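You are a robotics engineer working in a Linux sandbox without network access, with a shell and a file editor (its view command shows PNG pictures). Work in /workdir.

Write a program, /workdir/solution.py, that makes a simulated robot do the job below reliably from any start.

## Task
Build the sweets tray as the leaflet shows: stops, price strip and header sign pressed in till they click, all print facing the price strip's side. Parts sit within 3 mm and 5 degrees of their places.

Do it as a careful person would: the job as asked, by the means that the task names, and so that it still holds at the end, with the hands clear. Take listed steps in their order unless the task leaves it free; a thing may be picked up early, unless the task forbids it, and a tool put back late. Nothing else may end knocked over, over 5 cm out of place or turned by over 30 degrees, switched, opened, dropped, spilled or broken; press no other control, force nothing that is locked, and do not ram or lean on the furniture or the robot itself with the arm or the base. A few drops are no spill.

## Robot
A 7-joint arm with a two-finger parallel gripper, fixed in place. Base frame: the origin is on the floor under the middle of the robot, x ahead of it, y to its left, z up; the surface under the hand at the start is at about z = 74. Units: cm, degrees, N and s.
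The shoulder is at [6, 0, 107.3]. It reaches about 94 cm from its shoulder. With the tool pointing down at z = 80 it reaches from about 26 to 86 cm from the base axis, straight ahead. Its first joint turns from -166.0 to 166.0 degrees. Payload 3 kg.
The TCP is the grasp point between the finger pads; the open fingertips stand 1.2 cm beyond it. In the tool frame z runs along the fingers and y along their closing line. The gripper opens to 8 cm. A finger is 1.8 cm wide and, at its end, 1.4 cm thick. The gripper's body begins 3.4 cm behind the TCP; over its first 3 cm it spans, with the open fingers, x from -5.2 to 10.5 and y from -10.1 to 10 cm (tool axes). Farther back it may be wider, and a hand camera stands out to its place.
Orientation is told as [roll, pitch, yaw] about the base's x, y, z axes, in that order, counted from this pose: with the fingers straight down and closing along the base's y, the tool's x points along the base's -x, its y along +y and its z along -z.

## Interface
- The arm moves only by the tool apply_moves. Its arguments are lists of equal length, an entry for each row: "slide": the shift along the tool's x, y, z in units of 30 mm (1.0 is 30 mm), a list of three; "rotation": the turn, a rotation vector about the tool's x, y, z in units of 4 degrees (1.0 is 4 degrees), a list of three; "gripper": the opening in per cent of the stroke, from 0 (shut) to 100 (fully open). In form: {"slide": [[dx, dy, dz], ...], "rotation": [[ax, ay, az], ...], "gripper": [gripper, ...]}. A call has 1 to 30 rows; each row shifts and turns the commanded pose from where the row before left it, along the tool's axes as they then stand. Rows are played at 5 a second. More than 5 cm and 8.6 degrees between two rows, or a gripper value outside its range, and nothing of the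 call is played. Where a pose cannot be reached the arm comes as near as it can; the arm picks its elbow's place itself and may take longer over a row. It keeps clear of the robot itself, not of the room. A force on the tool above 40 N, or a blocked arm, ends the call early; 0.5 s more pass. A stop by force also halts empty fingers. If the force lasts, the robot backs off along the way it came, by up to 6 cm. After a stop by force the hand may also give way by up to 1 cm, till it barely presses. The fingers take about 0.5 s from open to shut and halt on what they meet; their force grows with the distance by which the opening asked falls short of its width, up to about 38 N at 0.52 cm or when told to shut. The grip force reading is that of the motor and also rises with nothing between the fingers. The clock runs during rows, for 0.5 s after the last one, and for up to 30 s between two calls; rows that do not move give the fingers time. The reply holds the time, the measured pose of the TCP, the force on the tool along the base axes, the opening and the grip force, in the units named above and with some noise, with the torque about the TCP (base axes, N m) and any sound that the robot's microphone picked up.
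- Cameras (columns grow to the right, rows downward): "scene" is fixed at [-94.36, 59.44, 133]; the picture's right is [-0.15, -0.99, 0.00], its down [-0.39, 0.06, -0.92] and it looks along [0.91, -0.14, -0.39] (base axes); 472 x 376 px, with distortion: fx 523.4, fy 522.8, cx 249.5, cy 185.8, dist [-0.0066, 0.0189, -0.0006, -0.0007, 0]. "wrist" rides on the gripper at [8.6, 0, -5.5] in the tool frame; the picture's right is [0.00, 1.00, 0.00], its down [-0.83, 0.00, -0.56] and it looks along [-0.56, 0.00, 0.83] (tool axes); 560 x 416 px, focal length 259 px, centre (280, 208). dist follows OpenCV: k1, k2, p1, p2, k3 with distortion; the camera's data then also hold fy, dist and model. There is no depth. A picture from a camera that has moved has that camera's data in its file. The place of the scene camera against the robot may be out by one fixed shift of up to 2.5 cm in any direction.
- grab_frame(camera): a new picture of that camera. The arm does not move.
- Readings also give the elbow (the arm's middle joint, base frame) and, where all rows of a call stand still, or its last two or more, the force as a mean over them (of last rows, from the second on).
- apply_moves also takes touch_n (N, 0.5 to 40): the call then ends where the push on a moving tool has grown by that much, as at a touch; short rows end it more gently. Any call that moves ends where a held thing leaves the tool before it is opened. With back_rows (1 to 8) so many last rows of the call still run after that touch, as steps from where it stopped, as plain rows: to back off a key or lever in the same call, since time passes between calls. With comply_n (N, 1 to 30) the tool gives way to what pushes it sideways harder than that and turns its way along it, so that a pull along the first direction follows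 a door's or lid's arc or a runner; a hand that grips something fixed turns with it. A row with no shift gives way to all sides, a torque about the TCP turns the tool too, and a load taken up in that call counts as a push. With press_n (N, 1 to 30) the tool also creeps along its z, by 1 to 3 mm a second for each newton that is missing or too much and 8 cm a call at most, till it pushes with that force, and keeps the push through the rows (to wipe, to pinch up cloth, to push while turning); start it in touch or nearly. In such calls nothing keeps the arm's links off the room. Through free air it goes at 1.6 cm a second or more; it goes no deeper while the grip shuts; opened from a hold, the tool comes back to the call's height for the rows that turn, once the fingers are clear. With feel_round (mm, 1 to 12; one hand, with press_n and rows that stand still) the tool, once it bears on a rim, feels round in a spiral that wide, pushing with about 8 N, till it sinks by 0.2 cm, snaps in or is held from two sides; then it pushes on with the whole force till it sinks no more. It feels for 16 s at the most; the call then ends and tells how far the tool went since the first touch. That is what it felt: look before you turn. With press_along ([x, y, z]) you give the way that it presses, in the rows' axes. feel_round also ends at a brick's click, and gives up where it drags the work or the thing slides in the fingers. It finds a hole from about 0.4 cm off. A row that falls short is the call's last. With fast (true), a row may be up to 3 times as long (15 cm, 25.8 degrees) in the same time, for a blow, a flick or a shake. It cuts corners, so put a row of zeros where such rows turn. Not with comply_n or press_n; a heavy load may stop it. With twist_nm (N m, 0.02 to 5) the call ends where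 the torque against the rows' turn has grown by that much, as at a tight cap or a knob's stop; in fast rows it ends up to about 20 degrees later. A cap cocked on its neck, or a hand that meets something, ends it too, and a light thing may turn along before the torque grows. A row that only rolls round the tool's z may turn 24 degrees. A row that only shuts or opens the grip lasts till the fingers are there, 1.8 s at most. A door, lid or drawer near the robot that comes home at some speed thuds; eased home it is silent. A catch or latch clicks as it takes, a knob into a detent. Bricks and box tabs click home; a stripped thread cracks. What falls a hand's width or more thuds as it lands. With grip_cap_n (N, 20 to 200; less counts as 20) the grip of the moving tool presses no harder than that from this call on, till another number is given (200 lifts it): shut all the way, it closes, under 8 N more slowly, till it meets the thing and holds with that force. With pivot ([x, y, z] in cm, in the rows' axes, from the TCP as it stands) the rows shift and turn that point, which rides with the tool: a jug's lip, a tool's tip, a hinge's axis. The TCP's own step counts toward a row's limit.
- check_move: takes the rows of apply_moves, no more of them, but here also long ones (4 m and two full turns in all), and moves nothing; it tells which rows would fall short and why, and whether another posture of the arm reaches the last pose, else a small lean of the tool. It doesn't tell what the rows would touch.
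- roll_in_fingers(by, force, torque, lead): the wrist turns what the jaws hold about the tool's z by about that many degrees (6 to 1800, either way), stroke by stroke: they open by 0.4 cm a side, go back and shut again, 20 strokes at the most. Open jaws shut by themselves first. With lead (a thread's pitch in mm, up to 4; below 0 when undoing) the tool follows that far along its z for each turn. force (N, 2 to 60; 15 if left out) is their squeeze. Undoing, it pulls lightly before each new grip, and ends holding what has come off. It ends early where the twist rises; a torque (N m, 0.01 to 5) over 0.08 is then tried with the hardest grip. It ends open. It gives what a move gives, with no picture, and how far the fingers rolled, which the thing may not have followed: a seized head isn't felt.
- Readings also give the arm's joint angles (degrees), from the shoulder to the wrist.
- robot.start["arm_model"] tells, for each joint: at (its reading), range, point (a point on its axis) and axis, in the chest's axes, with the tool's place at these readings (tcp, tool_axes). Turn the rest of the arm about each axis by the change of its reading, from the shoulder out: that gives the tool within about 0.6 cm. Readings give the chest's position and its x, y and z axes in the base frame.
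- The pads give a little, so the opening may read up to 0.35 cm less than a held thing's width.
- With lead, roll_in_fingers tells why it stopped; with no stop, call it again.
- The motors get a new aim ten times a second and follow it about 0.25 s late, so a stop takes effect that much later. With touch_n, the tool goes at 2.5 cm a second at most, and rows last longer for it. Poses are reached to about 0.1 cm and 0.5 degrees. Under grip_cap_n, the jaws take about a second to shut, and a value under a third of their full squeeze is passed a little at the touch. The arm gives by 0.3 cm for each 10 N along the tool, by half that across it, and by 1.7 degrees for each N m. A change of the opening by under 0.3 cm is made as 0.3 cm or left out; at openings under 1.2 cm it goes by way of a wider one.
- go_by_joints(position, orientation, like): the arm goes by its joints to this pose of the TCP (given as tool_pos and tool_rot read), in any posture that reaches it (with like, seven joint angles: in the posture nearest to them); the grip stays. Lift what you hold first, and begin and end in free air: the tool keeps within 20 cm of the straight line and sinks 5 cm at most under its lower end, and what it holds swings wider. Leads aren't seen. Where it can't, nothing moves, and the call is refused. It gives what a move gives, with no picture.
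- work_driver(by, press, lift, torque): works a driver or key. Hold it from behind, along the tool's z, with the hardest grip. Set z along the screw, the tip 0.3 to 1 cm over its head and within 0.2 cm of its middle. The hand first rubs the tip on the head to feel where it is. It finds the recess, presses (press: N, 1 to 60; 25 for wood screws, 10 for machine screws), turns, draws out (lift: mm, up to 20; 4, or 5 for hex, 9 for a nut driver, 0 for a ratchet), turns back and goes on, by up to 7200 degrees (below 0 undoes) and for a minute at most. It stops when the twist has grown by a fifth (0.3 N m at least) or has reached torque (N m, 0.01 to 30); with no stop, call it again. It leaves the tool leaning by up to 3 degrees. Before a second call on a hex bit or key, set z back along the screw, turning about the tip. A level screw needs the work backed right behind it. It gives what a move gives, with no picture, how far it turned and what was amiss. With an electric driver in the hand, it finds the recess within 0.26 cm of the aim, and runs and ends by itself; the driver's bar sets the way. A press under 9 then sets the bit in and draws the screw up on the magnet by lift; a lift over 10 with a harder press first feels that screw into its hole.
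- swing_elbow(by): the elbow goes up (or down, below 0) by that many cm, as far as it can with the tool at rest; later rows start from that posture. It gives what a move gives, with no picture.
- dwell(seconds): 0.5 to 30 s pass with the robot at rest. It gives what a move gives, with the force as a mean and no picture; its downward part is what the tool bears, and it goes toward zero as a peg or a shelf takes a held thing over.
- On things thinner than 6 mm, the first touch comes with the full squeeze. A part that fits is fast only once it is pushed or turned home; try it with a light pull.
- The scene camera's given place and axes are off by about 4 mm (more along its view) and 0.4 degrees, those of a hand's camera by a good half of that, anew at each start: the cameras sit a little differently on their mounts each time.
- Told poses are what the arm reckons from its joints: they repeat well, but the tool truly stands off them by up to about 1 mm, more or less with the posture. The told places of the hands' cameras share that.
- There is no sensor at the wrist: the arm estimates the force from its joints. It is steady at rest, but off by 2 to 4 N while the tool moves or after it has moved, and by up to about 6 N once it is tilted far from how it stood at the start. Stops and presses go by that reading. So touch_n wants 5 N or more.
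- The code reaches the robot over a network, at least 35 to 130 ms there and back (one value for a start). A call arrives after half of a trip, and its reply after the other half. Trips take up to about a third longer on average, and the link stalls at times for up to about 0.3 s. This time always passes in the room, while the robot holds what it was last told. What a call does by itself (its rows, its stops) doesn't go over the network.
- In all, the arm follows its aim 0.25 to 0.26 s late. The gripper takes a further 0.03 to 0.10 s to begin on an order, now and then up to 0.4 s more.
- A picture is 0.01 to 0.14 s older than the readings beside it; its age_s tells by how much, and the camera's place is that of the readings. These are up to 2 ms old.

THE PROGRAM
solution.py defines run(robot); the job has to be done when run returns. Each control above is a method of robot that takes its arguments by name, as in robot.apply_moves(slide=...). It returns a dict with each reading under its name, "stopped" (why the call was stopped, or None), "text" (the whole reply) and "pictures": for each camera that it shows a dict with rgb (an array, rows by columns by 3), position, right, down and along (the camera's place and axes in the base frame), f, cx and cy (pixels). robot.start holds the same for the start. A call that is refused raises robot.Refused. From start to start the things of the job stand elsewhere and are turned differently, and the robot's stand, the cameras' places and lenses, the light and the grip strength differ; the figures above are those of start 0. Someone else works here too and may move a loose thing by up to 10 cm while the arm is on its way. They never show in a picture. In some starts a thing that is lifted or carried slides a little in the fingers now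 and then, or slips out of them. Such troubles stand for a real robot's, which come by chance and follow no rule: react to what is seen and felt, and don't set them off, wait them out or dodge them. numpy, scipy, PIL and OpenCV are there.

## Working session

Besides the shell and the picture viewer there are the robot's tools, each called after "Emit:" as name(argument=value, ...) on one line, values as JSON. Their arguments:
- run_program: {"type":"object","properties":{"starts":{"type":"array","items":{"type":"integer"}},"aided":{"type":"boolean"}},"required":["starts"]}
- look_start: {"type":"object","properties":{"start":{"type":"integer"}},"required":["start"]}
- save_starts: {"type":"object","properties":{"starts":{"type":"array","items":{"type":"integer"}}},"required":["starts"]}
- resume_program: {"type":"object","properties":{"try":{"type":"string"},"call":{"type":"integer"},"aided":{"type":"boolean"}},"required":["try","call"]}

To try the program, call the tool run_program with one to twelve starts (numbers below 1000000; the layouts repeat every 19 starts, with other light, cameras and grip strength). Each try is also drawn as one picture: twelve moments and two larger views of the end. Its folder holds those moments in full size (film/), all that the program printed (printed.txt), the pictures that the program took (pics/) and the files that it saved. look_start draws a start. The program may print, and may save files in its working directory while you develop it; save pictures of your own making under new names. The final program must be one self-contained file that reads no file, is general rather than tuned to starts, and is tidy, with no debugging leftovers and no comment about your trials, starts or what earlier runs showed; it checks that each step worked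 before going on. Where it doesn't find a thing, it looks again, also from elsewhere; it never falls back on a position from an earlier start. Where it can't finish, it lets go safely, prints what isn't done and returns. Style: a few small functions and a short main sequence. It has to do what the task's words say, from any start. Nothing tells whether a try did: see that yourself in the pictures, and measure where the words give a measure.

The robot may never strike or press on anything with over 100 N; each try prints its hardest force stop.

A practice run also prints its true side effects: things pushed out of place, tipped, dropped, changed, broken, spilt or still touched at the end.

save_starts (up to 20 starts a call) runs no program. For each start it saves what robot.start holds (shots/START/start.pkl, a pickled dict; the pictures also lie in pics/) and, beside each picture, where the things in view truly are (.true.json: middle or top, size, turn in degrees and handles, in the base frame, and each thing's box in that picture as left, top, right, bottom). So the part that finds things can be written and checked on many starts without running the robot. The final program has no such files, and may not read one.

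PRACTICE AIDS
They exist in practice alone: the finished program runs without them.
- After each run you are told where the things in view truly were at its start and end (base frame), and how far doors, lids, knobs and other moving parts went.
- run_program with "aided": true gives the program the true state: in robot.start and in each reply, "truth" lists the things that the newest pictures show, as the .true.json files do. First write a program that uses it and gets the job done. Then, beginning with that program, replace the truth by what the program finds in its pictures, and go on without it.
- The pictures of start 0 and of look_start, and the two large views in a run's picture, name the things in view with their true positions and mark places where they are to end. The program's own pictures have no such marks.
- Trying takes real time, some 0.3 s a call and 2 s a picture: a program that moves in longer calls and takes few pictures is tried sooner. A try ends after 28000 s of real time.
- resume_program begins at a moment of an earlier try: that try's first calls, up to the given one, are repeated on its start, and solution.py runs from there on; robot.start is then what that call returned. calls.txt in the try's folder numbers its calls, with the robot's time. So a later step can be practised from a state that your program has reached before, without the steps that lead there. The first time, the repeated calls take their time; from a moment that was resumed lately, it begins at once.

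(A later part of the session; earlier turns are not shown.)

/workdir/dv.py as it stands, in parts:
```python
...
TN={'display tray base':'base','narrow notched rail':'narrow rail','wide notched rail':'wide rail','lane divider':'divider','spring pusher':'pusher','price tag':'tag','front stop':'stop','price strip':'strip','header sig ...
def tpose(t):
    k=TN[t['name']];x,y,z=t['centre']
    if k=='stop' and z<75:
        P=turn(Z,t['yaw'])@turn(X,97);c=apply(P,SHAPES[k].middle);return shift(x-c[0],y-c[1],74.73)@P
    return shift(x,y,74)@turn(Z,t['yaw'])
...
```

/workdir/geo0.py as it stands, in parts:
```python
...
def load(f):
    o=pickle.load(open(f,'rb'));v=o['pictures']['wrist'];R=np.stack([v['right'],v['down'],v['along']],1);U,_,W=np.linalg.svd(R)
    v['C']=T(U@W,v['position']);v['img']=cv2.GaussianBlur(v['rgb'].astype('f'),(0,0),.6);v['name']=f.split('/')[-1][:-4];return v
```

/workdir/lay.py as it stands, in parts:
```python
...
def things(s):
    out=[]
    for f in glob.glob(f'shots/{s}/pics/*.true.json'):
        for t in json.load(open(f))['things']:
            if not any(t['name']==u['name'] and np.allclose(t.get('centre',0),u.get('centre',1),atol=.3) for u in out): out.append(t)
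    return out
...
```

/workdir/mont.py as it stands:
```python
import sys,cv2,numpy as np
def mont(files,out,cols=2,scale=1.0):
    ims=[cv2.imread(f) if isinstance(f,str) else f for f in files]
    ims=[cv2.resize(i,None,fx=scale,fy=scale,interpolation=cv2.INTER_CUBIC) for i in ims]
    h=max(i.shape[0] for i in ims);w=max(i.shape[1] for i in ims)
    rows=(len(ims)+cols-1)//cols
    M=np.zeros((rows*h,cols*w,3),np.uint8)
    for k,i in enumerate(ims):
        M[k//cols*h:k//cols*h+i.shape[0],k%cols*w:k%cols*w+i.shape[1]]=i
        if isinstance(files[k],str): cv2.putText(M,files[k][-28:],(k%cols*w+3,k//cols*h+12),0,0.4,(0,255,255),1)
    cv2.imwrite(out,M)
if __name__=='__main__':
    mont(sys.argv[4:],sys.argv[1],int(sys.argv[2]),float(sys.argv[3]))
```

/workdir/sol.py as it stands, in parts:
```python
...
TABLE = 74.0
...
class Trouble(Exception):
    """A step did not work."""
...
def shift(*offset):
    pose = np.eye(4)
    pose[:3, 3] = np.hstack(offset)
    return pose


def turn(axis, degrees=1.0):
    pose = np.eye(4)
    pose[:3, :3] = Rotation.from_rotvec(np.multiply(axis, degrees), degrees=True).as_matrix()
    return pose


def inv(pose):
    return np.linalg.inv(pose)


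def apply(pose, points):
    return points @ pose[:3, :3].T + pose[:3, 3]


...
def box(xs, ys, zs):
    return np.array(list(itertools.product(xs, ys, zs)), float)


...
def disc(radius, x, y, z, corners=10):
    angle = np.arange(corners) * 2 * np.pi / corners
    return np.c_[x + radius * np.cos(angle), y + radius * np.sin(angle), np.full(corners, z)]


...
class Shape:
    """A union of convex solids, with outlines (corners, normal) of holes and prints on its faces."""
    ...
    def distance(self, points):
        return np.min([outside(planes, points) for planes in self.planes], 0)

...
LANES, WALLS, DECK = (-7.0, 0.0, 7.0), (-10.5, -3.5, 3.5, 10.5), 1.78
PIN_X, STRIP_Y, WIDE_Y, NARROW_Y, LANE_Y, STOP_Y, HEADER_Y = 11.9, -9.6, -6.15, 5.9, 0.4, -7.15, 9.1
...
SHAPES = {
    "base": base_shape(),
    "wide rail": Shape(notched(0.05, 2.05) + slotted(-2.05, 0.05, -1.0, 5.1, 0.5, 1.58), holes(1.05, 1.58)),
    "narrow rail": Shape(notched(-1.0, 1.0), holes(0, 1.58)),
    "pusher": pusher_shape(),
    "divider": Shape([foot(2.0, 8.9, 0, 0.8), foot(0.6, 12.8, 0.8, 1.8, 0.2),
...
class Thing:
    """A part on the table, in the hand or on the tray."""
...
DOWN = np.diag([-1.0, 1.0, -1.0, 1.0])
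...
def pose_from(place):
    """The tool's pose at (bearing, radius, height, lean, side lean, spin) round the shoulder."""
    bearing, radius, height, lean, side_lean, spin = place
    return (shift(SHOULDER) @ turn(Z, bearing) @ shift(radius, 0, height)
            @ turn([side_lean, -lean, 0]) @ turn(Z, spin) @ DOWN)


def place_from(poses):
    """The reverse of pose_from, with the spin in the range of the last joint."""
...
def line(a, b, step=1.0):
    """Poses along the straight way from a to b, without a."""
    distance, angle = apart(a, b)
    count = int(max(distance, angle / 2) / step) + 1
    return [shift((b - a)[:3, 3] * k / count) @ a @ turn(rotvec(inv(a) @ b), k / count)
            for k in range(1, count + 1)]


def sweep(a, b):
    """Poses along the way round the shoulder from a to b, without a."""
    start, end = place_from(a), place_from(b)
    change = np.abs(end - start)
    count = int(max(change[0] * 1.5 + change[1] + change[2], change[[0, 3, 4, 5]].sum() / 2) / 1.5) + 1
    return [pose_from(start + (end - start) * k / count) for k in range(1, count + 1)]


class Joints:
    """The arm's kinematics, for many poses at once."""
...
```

View /workdir/v/a.png

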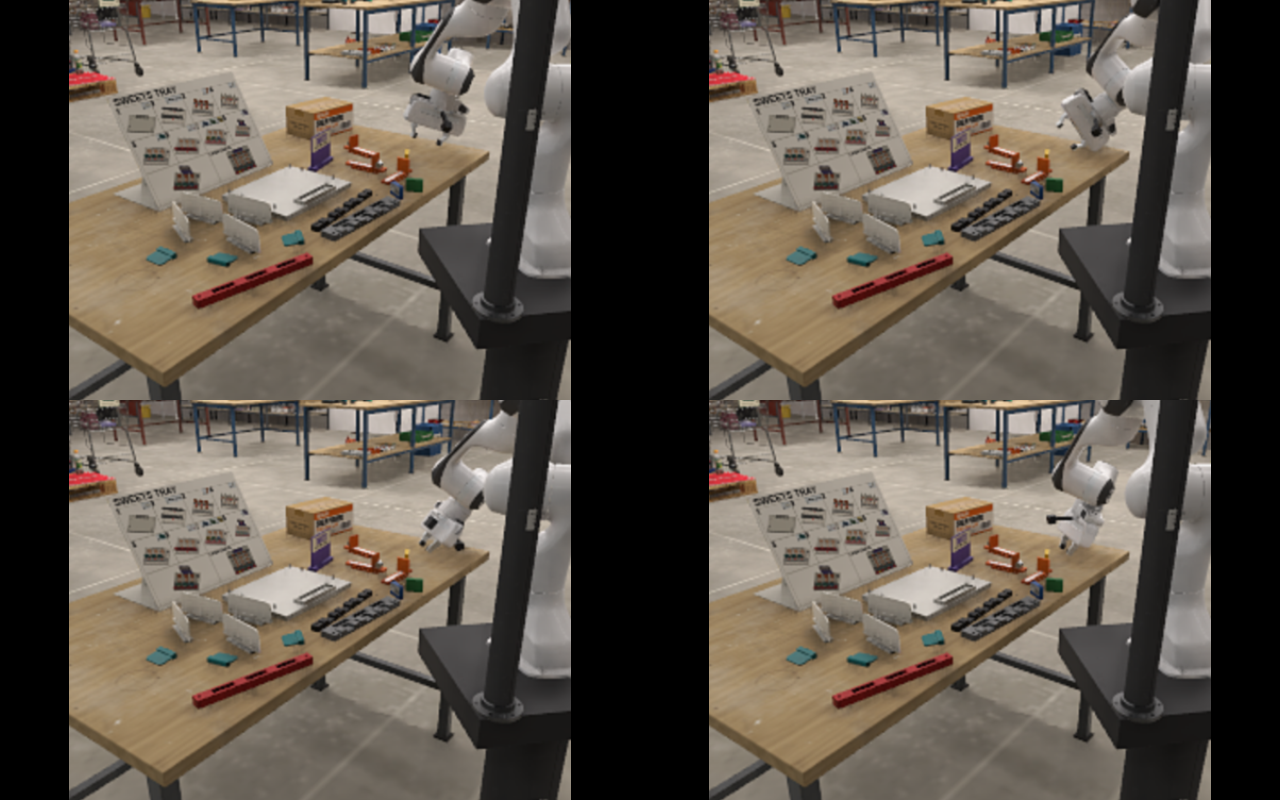

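```bash
cd /workdir && cat > src/d_plan.py <<'E'

# ---------------------------------------------------------------- grips and room for the hand

TIP = box((-0.95, 0.95), (0, 1.4), (-0.45, 1.22))
STEM = np.r_[box((-0.95, 0.95), (0, 1.4), [-0.45]), box((-1.05, 1.05), (0, 2.55), (-2.2, -3.5))]
CAMERA = np.array([[x, y, z] for x, z in ((9.56, -4.9), (10.96, -6.9), (7.5, -6.2), (9.0, -8.6)) for y in (-2, 2)])
BODY = Shape([np.r_[box((-2.0, 2.0), (-9.4, 9.4), [-3.4]), box((-2.3, 2.3), (-10.1, 10.1), [-4.3]),
                    box((-3.2, 3.2), (-10.3, 10.3), (-7, -10.5))],
              CAMERA, box((0, 9), (-1.2, 1.2), (-7, -9)), box((-5.3, 0), (-2.5, 2.5), (-4.5, -10.5)),
              np.r_[disc(5.2, 0, 0, -10.5), disc(5.6, 0, 0, -26)]], step=3.0)
JAW = Shape([TIP, STEM], step=1.0)
PAD = box(np.linspace(-0.9, 0.9, 10), [0], np.linspace(-0.5, 1.2, 10))
RAIL_XS = (-11.9, -9.2, -4.8, -2.2, 2.2, 4.8, 9.2, 11.9)
# Where each part can be pinched: the closing axis, the width there, and places for the TCP.
PINCHES = {
    "wide rail": [(Y, 4.1, box(RAIL_XS, [0], (1.6, 2.0)))],
    "narrow rail": [(Y, 2.0, box(RAIL_XS, [0], [2.0]))],
    "strip": [(Y, 2.2, box((-11.9, -7, -3.5, 0, 3.5, 7, 11.9), [0], [2.15]))],
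    "pusher": [(Y, 0.54, box((-1, 0, 1), [3.0], [5.15])), (X, 3.95, box([0], [3.0], (3.2, 4.6))),
               (X, 2.4, box([0], (-5.3, -3, -1), [1.9]))],
    "divider": [(X, 0.3, box([0], (-5.4, -4, -2, 0, 2, 4, 5.4), (4.2, 5.3)))],
    "stop": [(Y, 0.33, box((-1.5, 0, 1.5), [0], [3.6])),
             (X, 5.0, np.array([[0, side * y, z] for side in (-1, 1) for y, z in
                                ((1.33, 3.2), (0.87, 1.0), (1.12, 1.0), (1.26, 2.2))] + [[0, 0, 3.3]]))],
    "tag": [(X, 4.6, np.r_[box([0], [0], (1.8, 3.2)), box([0], (-1.1, 1.1), (0.8, 1.8, 2.8))]),
            (Y, 1.2, box((-1.3, 0, 1.3), [0], (1.8, 3.0)))],
    "header": [(Y, 0.42, np.r_[box((-5, -2.5, 0, 2.5, 5), [0], [9.4]), box((-5, 5), [0], (4.5, 7))])],
}
SYMMETRIC = ("narrow rail", "divider", "stop", "strip")
NEVER = 1e3


def fingers_gap(points, opening):
    """How far points in the tool's frame lie from the fingers."""
    return JAW.distance(np.c_[points[:, 0], np.abs(points[:, 1]) - opening / 2, points[:, 2]]).min(initial=9)


def list_grips(kind):
    """All grips on a kind of part: the tool's poses in the part's frame, the widths, and costs for a weak hold."""
    shape, grips = SHAPES[kind], []
    for axis, width, places in PINCHES[kind]:
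        for place, angle, flip in itertools.product(places, range(-176, 177, 16), (0, 180)):
            pose = shift(place) @ turn(axis, angle) @ turn(Z, flip + 90 * axis[0]) @ DOWN
            pads = [shape.distance(apply(pose, PAD + side * (width / 2 - 0.05) * Y)) < 0 for side in (-1, 1)]
            touch, points = min(pad.mean() for pad in pads), apply(inv(pose), shape.cloud)
            if touch > 0.025 and fingers_gap(points, width + 0.2) > 0.03 and BODY.distance(points).min() > 0.5:
                lever = np.linalg.norm(np.cross(place - shape.middle, axis)[:2])
                lever = np.linalg.norm(((place - shape.middle) * (1 - axis))[:2])
                grips.append((pose, width, 0.3 / np.sqrt(touch) + 0.2 * lever))
    return [np.array(column) for column in zip(*grips)]


def cloud_of(things):
    return np.concatenate([apply(thing.pose, thing.shape.cloud) for thing in things] + [np.zeros((0, 3))])


def near(points, centre, reach):
    return points[((points - centre) ** 2).sum(1) < reach ** 2]


def heights_of(tools, openings):
    """How high the fingers and the hand's body stay above the table at these tool poses."""
    up, level = tools[:, 2, :3], tools[:, 2, 3] - TABLE
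    fingers = (np.c_[up[:, 0], -np.abs(up[:, 1]), up[:, 2]] @ JAW.corners.T).min(1) - np.abs(up[:, 1]) * openings / 2
    return level + fingers, level + (up @ BODY.corners.T).min(1)


def gaps_at(tool, opening, obstacles):
    """How far the fingers and the hand's body stay from the obstacles at a tool pose."""
    points = apply(inv(tool), obstacles)
    points = points[((points > BODY.low - 2) & (points < np.r_[BODY.high[:2], 1.3] + 2)).all(1)]
    return fingers_gap(near(points, 0, opening / 2 + 6), opening), BODY.distance(points).min(initial=9)


def release_opening(width):
    return max(width + 0.6, 1.3)


class Planner:
    """Chooses grips that suit both ends of a move, and ways between them."""

    def __init__(self, joints):
        self.joints = joints
        self.grips = {kind: list_grips(kind) for kind in PINCHES}

    def costs(self, kind, pose, obstacles, wanted=True):
        """What each grip costs on a part in this pose: lean, want of room and of reach; NEVER if it cannot be."""
        grips, widths, weakness = self.grips[kind]
        tools, costs = pose @ grips, np.full(len(grips), NEVER)
        lean = np.degrees(np.arccos(np.clip(-tools[:, 2, 2], -1, 1)))
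        fingers, body = heights_of(tools, widths + 1)
        index = np.flatnonzero(wanted & (lean < 70) & (np.abs(tools[:, 2, 1]) < 0.2) & (fingers > 0.08) & (body > 0.35))
        if len(index):
            slack = self.joints.slack(np.r_[tools[index], shift(0, 0, 9) @ tools[index]]).reshape(2, -1).min(0)
            obstacles = near(obstacles, pose[:3, 3], SHAPES[kind].radius + 30)
            for k, slack in zip(index[slack > 0], slack[slack > 0]):
                beside, above = gaps_at(tools[k], release_opening(widths[k]), obstacles)
                if beside > 0.08 and above > 0.35:
                    costs[k] = (weakness[k] + lean[k] / 25 + max(0, 15 - slack) / 8
                                + 4 * max(0, 0.7 - beside) + max(0, 1.5 - above))
        return costs

    def first_move(self, thing, seats, stages, others):
        """The cheapest way to one of the seats, by the stages if need be: its cost, first grip and first goal."""
        obstacles = cloud_of(others)
        poses = [thing.pose] + seats
        table = [self.costs(thing.kind, pose, obstacles) for pose in poses]
        if table[0].min() >= NEVER:
            return NEVER, None, None
        poses += stages
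        table = np.array(table + [self.costs(thing.kind, pose, obstacles) for pose in stages])
        hops = np.array([(row + table).min(1) + 3 for row in table])
        rest = np.where(np.isin(np.arange(len(poses)), range(1, len(seats) + 1)), 0, NEVER)
        for _ in range(3):
            rest[1:] = np.minimum(rest, (hops + rest).min(1))[1:]
        goal = 1 + (hops[0] + rest)[1:].argmin()
        return hops[0, goal] + rest[goal], (table[0] + table[goal]).argmin(), poses[goal]

    def is_free(self, poses, opening, obstacles, load):
        """Whether the hand, with the shape and pose of its load, can go along these poses."""
        tools = np.array(poses)
        if min(heights_of(tools, opening)[1]) < 1.0 or self.joints.slack(tools[::3]).min() < -1:
            return False
        for tool in poses:
            points = near(obstacles, tool[:3, 3], 30)
            if min(gaps_at(tool, opening, points)) < 1.2:
                return False
            if load:
                pose = tool @ load[1]
                points = near(apply(inv(pose), points), load[0].middle, load[0].radius + 2)
                if apply(pose, load[0].corners)[:, 2].min() < TABLE + 0.8 or load[0].distance(points).min(initial=9) < 0.9:
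                    return False
        return True

    def way(self, start, goal, opening, obstacles, load=None):
        """A low, free way: straight up, round the shoulder, and straight down onto the goal."""
        for rise, inward in itertools.product((0, 1.5, 3, 5, 7, 10, 14, 19, 26), (0, 12)):
            height = min(start[2, 3], goal[2, 3]) + rise
            first, last = (shift(0, 0, max(0, height - pose[2, 3])) @ pose for pose in (start, goal))
            middle = pose_from((place_from(first) + place_from(last)) / 2 - [0, inward, 0, 0, 0, 0])
            across = sweep(first, middle) + sweep(middle, last)
            if self.is_free(across, opening, obstacles, load):
                return line(start, first), across, line(last, goal)
        raise Trouble("no free way for the hand")

E
sed -i '/lever = np.linalg.norm(np.cross(place/d' src/d_plan.py
cat > tplan.py <<'E'
from dv import *
from lay import things
np.set_printoptions(precision=2,suppress=True,linewidth=170)
class R: start=pickle.load(open('shots/1/start.pkl','rb'))
t0=time.time();PL=Planner(Joints(R.start));print(time.time()-t0,{k:len(v[0]) for k,v in PL.grips.items()})
D=pickle.load(open('det.pkl','rb'))
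STEPS=[[("wide rail",(0,WIDE_Y,0)),("narrow rail",(0,NARROW_Y,0))],[("pusher",(x,LANE_Y,0)) for x in LANES],[("divider",(x,LANE_Y,0)) for x in WALLS],[("stop",(x,STOP_Y,.5)) for x in LANES],[("strip",(0,STRIP_Y,0))],[("tag",(x,STRIP_Y,.6)) for x in LANES],[("header",(0,HEADER_Y,0))]]
LIFT={'narrow rail':.6,'strip':.8}
for s in map(int,sys.argv[1:]):
    T=[Thing(*x) for x in D[s]] if s in D else [Thing(TN[t['name']],tpose(t)) for t in things(s)]
    base=[t for t in T if t.kind=='base'][0];done=[];out=[];t0=time.time()
    for grp in STEPS:
        grp=list(grp)
        while grp:
            best=None
            for t in T:
                c=[g for g in grp if g[0]==t.kind]
                if t in done or not c: continue
                seats=[base.pose@shift(0,0,DECK+LIFT.get(t.kind,0))@shift(c[0][1])@turn(Z,a) for a in((0,180) if t.kind in SYMMETRIC else (0,))]
                r=PL.first_move(t,seats,[],[u for u in T if u is not t])
                if best is None or r[0]<best[0][0]: best=r,t,c[0],seats
            if best is None: break
            r,t,g,seats=best;O=cloud_of([u for u in T if u is not t])
            if r[0]>9: out.append(f'{t.kind} r{np.hypot(t.pose[0,3]-6,t.pose[1,3]):.0f}: {r[0]:.0f} now {PL.costs(t.kind,t.pose,O).min():.0f} seat {min(PL.costs(t.kind,p,O).min() for p in seats):.0f}')
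            t.pose=shift(0,0,-LIFT.get(t.kind,0))@seats[0];done.append(t);grp.remove(g)
    print(s,round(time.time()-t0),'; '.join(o for o in out))
E
export OMP_NUM_THREADS=1 OPENBLAS_NUM_THREADS=1; python tplan.py 0 1 2 3 4 5 6 7 8 > /tmp/a & sleep 2; python tplan.py 9 10 11 12 13 14 15 16 17 18 >/tmp/b; wait; cat /tmp/a /tmp/b
```

```text
1.9935302734375 {'wide rail': 298, 'narrow rail': 140, 'strip': 124, 'pusher': 166, 'divider': 184, 'stop': 320, 'tag': 512, 'header': 94}
0 9 stop r67: 1003 now 1 seat 0; stop r78: 1003 now 1 seat 0; stop r49: 1003 now 1 seat 0; strip r60: 1003 now 0 seat 1000
1 9 stop r58: 1003 now 1 seat 0; stop r86: 1003 now 2 seat 0; stop r75: 1003 now 1 seat 0; tag r75: 1003 now 0 seat 1
2 9 stop r53: 1003 now 1 seat 0; stop r44: 1003 now 2 seat 0; stop r41: 1003 now 1 seat 0
3 9 pusher r84: 1000 now 1000 seat 0; stop r81: 1003 now 1 seat 0; stop r71: 1003 now 1 seat 0; stop r77: 1003 now 2 seat 0; strip r55: 1003 now 0 seat 1000
4 8 stop r55: 1003 now 1 seat 0; stop r66: 1003 now 1 seat 0; stop r60: 1003 now 1 seat 0; tag r82: 1004 now 1 seat 1
5 9 stop r71: 1003 now 1 seat 0; stop r58: 1003 now 1 seat 0; stop r59: 1003 now 1 seat 0
6 8 stop r62: 1000 now 1000 seat 0; stop r69: 1003 now 1 seat 0; stop r60: 1003 now 1 seat 0; strip r51: 11 now 1 seat 5
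7 7 stop r44: 1003 now 1 seat 0; stop r85: 1003 now 2 seat 0
8 8 narrow rail r41: 9 now 2 seat 2; stop r58: 1003 now 1 seat 0; stop r78: 1003 now 1 seat 0; stop r41: 1003 now 1 seat 0
1.9942502975463867 {'wide rail': 298, 'narrow rail': 140, 'strip': 124, 'pusher': 166, 'divider': 184, 'stop': 320, 'tag': 512, 'header': 94}
9 9 stop r69: 1003 now 1 seat 0; stop r65: 1003 now 1 seat 0; stop r34: 1003 now 1 seat 0
10 9 narrow rail r41: 9 now 3 seat 2; stop r67: 1003 now 1 seat 0; stop r73: 1003 now 1 seat 0; stop r68: 1003 now 1 seat 0; tag r39: 1004 now 1 seat 1
11 8 stop r78: 1003 now 2 seat 0; stop r82: 1003 now 2 seat 0; stop r54: 1003 now 2 seat 0; tag r89: 1004 now 3 seat 1
12 9 stop r76: 1003 now 1 seat 0; stop r78: 1003 now 1 seat 0; stop r61: 1003 now 1 seat 0; tag r76: 1003 now 0 seat 1
13 10 pusher r88: 1000 now 1000 seat 0; stop r63: 1003 now 1 seat 0; stop r67: 1003 now 1 seat 0; stop r79: 1003 now 1 seat 0; strip r45: 1004 now 1 seat 1000
14 9 stop r86: 1000 now 1000 seat 0; stop r72: 1003 now 1 seat 0; stop r47: 1003 now 1 seat 0
15 11 divider r87: 1000 now 1000 seat 0; stop r63: 1003 now 1 seat 0; stop r66: 1003 now 1 seat 0; stop r59: 1003 now 1 seat 0; strip r44: 1004 now 1 seat 1000
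16 9 stop r62: 1003 now 1 seat 0; stop r45: 1003 now 3 seat 0; stop r79: 1003 now 1 seat 0
17 8 stop r50: 1003 now 1 seat 0; stop r63: 1003 now 1 seat 0; stop r82: 1003 now 1 seat 0
18 9 narrow rail r37: 10 now 2 seat 2; stop r71: 1004 now 1 seat 1; stop r69: 1004 now 1 seat 1; stop r42: 1004 now 1 seat 1; tag r39: 1004 now 1 seat 2; tag r34: 1004 now 1 seat 2
```

```bash
cd /workdir; ls; wc -l src/*; cat src/a_geom.py
```

```text
crop.py
det.pkl
dev_probe.py
dev_survey.py
dv.py
fit.pkl
fit0.py
fit1.py
fitlc.py
geo0.py
lay.py
lib0.py
mont.py
ov.py
pics
rect.py
runs
shots
sol.py
solution.py
src
start0
tdet.py
tplan.py
truthfit.pkl
v
  237 src/a_geom.py
  128 src/b_view.py
  166 src/b_wfind.py
  131 src/c_arm.py
  144 src/d_plan.py
  806 total
"""Builds the sweets tray: finds each part with the hand camera, plans a grip and sets it in.

Lengths are in cm and angles in degrees. A pose is a 4 x 4 matrix. A part's own frame has its
origin under its middle, z up and, once it is on the tray, -y towards the price strip.
"""
import itertools

import cv2
import numpy as np
from scipy.spatial import ConvexHull
from scipy.spatial.transform import Rotation

TABLE = 74.0
X, Y, Z = np.eye(3)


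class Trouble(Exception):
    """A step did not work."""


# ---------------------------------------------------------------- poses and convex solids

def shift(*offset):
    pose = np.eye(4)
    pose[:3, 3] = np.hstack(offset)
    return pose


def turn(axis, degrees=1.0):
    pose = np.eye(4)
    pose[:3, :3] = Rotation.from_rotvec(np.multiply(axis, degrees), degrees=True).as_matrix()
    return pose


def inv(pose):
    return np.linalg.inv(pose)


def apply(pose, points):
    return points @ pose[:3, :3].T + pose[:3, 3]


def unit(vectors):
    return vectors / (np.linalg.norm(vectors, axis=-1, keepdims=True) + 1e-12)


def rotvec(poses):
    return Rotation.from_matrix(poses[..., :3, :3]).as_rotvec(degrees=True)


def apart(a, b):
    """Distance and angle between two poses."""
    return np.linalg.norm(a[:3, 3] - b[:3, 3]), np.linalg.norm(rotvec(inv(a) @ b))


def box(xs, ys, zs):
    return np.array(list(itertools.product(xs, ys, zs)), float)


def block(width, depth, z0, z1, x=0.0, y=0.0):
    return box((x - width / 2, x + width / 2), (y - depth / 2, y + depth / 2), (z0, z1))


def foot(width, depth, z0, z1, chamfer=0.22):
    """A block whose lower edges are chamfered."""
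    return np.r_[block(width, depth, z0 + chamfer, z1),
                 block(width - 2 * chamfer, depth - 2 * chamfer, z0, z0)[::2]]


def panel(width, thickness, z0, z1, radius):
    """An upright plate with rounded top corners."""
    arc = [(width / 2 - radius * (1 - np.cos(a)), z1 - radius * (1 - np.sin(a)))
           for a in np.radians([0, 30, 60, 90])]
    return np.array([[side * x, face * thickness / 2, z] for x, z in arc + [(width / 2, z0)]
                     for side in (-1, 1) for face in (-1, 1)])


def disc(radius, x, y, z, corners=10):
    angle = np.arange(corners) * 2 * np.pi / corners
    return np.c_[x + radius * np.cos(angle), y + radius * np.sin(angle), np.full(corners, z)]


def planes_of(corners):
    planes = ConvexHull(corners).equations
    return planes[np.unique(planes.round(4) + 0.0, axis=0, return_index=True)[1]]


def outside(planes, points):
    """How far each point lies outside a convex solid (below zero: inside)."""
    return (points @ planes[:, :3].T + planes[:, 3]).max(-1)


def edges_of(corners, planes):
    """The edges of a convex solid, each with its ends and the normals of its two faces."""
    on = np.abs(corners @ planes[:, :3].T + planes[:, 3]) < 1e-5
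    for i, j in itertools.combinations(range(len(planes)), 2):
        shared = corners[on[:, i] & on[:, j]]
        if len(shared) > 1:
            along = shared @ np.cross(planes[i, :3], planes[j, :3])
            yield shared[along.argmin()], shared[along.argmax()], planes[i, :3], planes[j, :3]


def spread(a, b, step):
    count = max(1, round(np.linalg.norm(b - a) / step))
    return a + (b - a) * ((np.arange(count) + 0.5) / count)[:, None]


def skin_of(corners, step):
    """Points all over a convex solid's faces, and their normals."""
    hull, random = ConvexHull(corners), np.random.default_rng(0)
    triangles = corners[hull.simplices]
    areas = np.linalg.norm(np.cross(*(triangles[:, 1:] - triangles[:, :1]).swapaxes(0, 1)), axis=1) / 2
    count = int(areas.sum() / step ** 2) + 1
    which = np.searchsorted(areas.cumsum(), (np.arange(count) + 0.5) / count * areas.sum())
    weights = random.dirichlet([1, 1, 1], count)
    return np.einsum("nk,nkd->nd", weights, triangles[which]), hull.equations[which, :3]


class Shape:
    """A union of convex solids, with outlines (corners, normal) of holes and prints on its faces."""

    def __init__(self, solids, outlines=(), step=0.35):
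        self.solids, self.corners = solids, np.concatenate(solids)
        self.planes = [planes_of(solid) for solid in solids]
        self.low, self.high = self.corners.min(0), self.corners.max(0)
        self.middle, self.radius = (self.low + self.high) / 2, np.linalg.norm(self.high - self.low) / 2
        lines = [edge for solid, planes in zip(solids, self.planes) for edge in edges_of(solid, planes)]
        lines += [(a, b, normal, normal) for corners, normal in outlines
                  for a, b in zip(corners, np.roll(corners, 1, 0))]
        self.edges = self.bare_edges(np.array([(point, unit(b - a), m, n) for a, b, m, n in lines
                                               for point in spread(a, b, step)]))
        skin, normals = map(np.concatenate, zip(*[skin_of(solid, step * 1.3) for solid in solids]))
        bare = self.distance(skin + 0.02 * normals) > 0
        self.skin, self.normals = skin[bare], normals[bare]
        self.cloud = np.r_[self.corners, self.edges[:, 0], self.skin[::3]]
        self.printed = np.zeros(len(self.skin), bool)
        for corners, _ in outlines:
            self.printed |= ((self.skin > corners.min(0) - 0.01) & (self.skin < corners.max(0) + 0.01)).all(1)

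    def bare_edges(self, edges):
        """Leaves out the edge samples along which two solids join flush."""
        point, _, m, n = edges.swapaxes(0, 1)
        cosine = (m * n).sum(1, keepdims=True)
        probes = (0.02 * m - 0.03 * (n - cosine * m), 0.02 * n - 0.03 * (m - cosine * n), 0.02 * (m + n))
        return edges[np.all([self.distance(point + probe) > 1e-6 for probe in probes], 0)]

    def distance(self, points):
        return np.min([outside(planes, points) for planes in self.planes], 0)

    def rests(self):
        """The poses in which it can stand or lie on z = 0, upright first."""
        hulls = [ConvexHull(solid) for solid in self.solids]
        centre = np.average([hull.points.mean(0) for hull in hulls], 0, [hull.volume for hull in hulls])
        planes, poses = planes_of(self.corners), []
        for plane in planes[np.argsort(planes[:, 2])]:
            pose = np.eye(4)
            pose[:3, :3] = Rotation.align_vectors([-Z], [plane[:3]])[0].as_matrix()
            pose = shift(0, 0, -plane[3]) @ pose
            corners, above = apply(pose, self.corners), apply(pose, centre)
            stand = ConvexHull(corners[corners[:, 2] < 1e-3, :2]).equations
            if -(stand @ np.r_[above[:2], 1]).max() > 0.11 * above[2]:
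                poses.append(shift(-apply(pose, self.middle)[:2], 0) @ pose)
        return poses

    def hides(self, eye, points):
        """Which of the points this shape hides from the eye, all in its own frame."""
        rays = points - eye
        reach = np.clip(rays @ (self.middle - eye) / (rays * rays).sum(1), 0, 1)
        near = np.linalg.norm(eye + rays * reach[:, None] - self.middle, axis=1) < self.radius
        hidden = np.zeros(len(points), bool)
        for planes in self.planes if near.any() else ():
            slope = planes[:, :3] @ rays[near].T + 1e-12
            cut = -(planes[:, :3] @ eye + planes[:, 3])[:, None] / slope
            hidden[near] |= np.where(slope < 0, cut, 0).max(0) < np.where(slope > 0, cut, 1).min(0).clip(None, 1)
        return hidden


# ---------------------------------------------------------------- the parts

LANES, WALLS, DECK = (-7.0, 0.0, 7.0), (-10.5, -3.5, 3.5, 10.5), 1.78
PIN_X, STRIP_Y, WIDE_Y, NARROW_Y, LANE_Y, STOP_Y, HEADER_Y = 11.9, -9.6, -6.15, 5.9, 0.4, -7.15, 9.1


def toothed(ys, floor, top, gaps):
    """A length of rail with gaps (middle, width) cut across it."""
    xs = sorted([-12.8, 12.8] + [x + side * width / 2 for x, width in gaps for side in (-1, 1)])
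    return [box((-12.8, 12.8), ys, (0, floor))] + [box(xs[i:i + 2], ys, (floor, top))
                                                   for i in range(0, len(xs), 2)]


def notched(y0, y1):
    return toothed((y0, y1), 0.72, 1.58, [(x, 2.5) for x in LANES] + [(x, 0.7) for x in WALLS])


def slotted(y0, y1, y, width, floor, top):
    walls = [box((-12.8, 12.8), ys, (0, top)) for ys in ((y0, y - 0.65), (y + 0.65, y1))]
    return walls + toothed((y - 0.65, y + 0.65), floor, top, [(x, width) for x in LANES])


def holes(y, top):
    return [(disc(0.35, x, y, z), normal) for x in (-PIN_X, PIN_X) for z, normal in ((top, Z), (0, -Z))]


def label(width, y, z0, z1):
    return [(box((-width / 2, width / 2), [y], (z0, z1))[[0, 1, 3, 2]], -Y)]


def base_shape():
    socket = [block(13.0, 0.45, DECK, DECK + 1.2, 0, HEADER_Y + y) for y in (-1.475, 1.475)]
    socket += [block(0.45, 2.5, DECK, DECK + 1.2, x, HEADER_Y) for x in (-6.275, 6.275)]
    pins = [np.concatenate([disc(r, x, y, DECK + z, 8) for r, z in ((0.3, 0), (0.3, 1.0), (0.13, 1.3))])
            for x in (-PIN_X, PIN_X) for y in (STRIP_Y, WIDE_Y + 1.05, NARROW_Y)]
    return Shape([block(26.94, 21.94, 0.33, DECK - 0.02)] + socket + pins, step=0.5)


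def pusher_shape():
    coil = np.concatenate([disc(0.9, 4.36, 2.7, x, 12)[:, [2, 0, 1]] for x in (-0.8, 0.8)])
    band = box((-0.62, 0.62), (-5.82, 2.7), [1.7])[[0, 1, 3, 2]]
    return Shape([foot(2.2, 8.9, 0, 0.87, 0.11), foot(2.4, 12.8, 0.87, 1.7, 0.15),
                  block(3.94, 0.52, 1.7, 5.76, 0, 3.0), coil], [(band, Z)])


SHAPES = {
    "base": base_shape(),
    "wide rail": Shape(notched(0.05, 2.05) + slotted(-2.05, 0.05, -1.0, 5.1, 0.5, 1.58), holes(1.05, 1.58)),
    "narrow rail": Shape(notched(-1.0, 1.0), holes(0, 1.58)),
    "pusher": pusher_shape(),
    "divider": Shape([foot(2.0, 8.9, 0, 0.8), foot(0.6, 12.8, 0.8, 1.8, 0.2),
                      panel(12.8, 0.3, 1.8, 6.18, 1.1)[:, [1, 0, 2]]]),
    "stop": Shape([foot(5.0, 1.2, 0, 1.4), panel(5.0, 0.33, 1.4, 4.6, 0.76)], step=0.25),
    "strip": Shape(slotted(-1.1, 1.1, 0, 4.7, 0.6, 1.78), holes(0, 1.78)),
    "tag": Shape([foot(4.6, 1.2, 0, 3.6)], label(4.14, -0.6, 0.95, 3.46), step=0.25),
    "header": Shape([foot(12, 2.4, 0, 1.4), block(11.95, 0.42, 1.4, 10.47)], label(11.25, -0.21, 5.85, 10.12)),
    "leaflet": Shape([apply(turn(X, -29), block(42.4, 0.3, 0.2, 32.4))], step=1.0),
    "carton": Shape([block(20, 14, 0, 9.7, 0, 7)], label(19.6, 0, 7.0, 9.5), step=0.8),
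}
```

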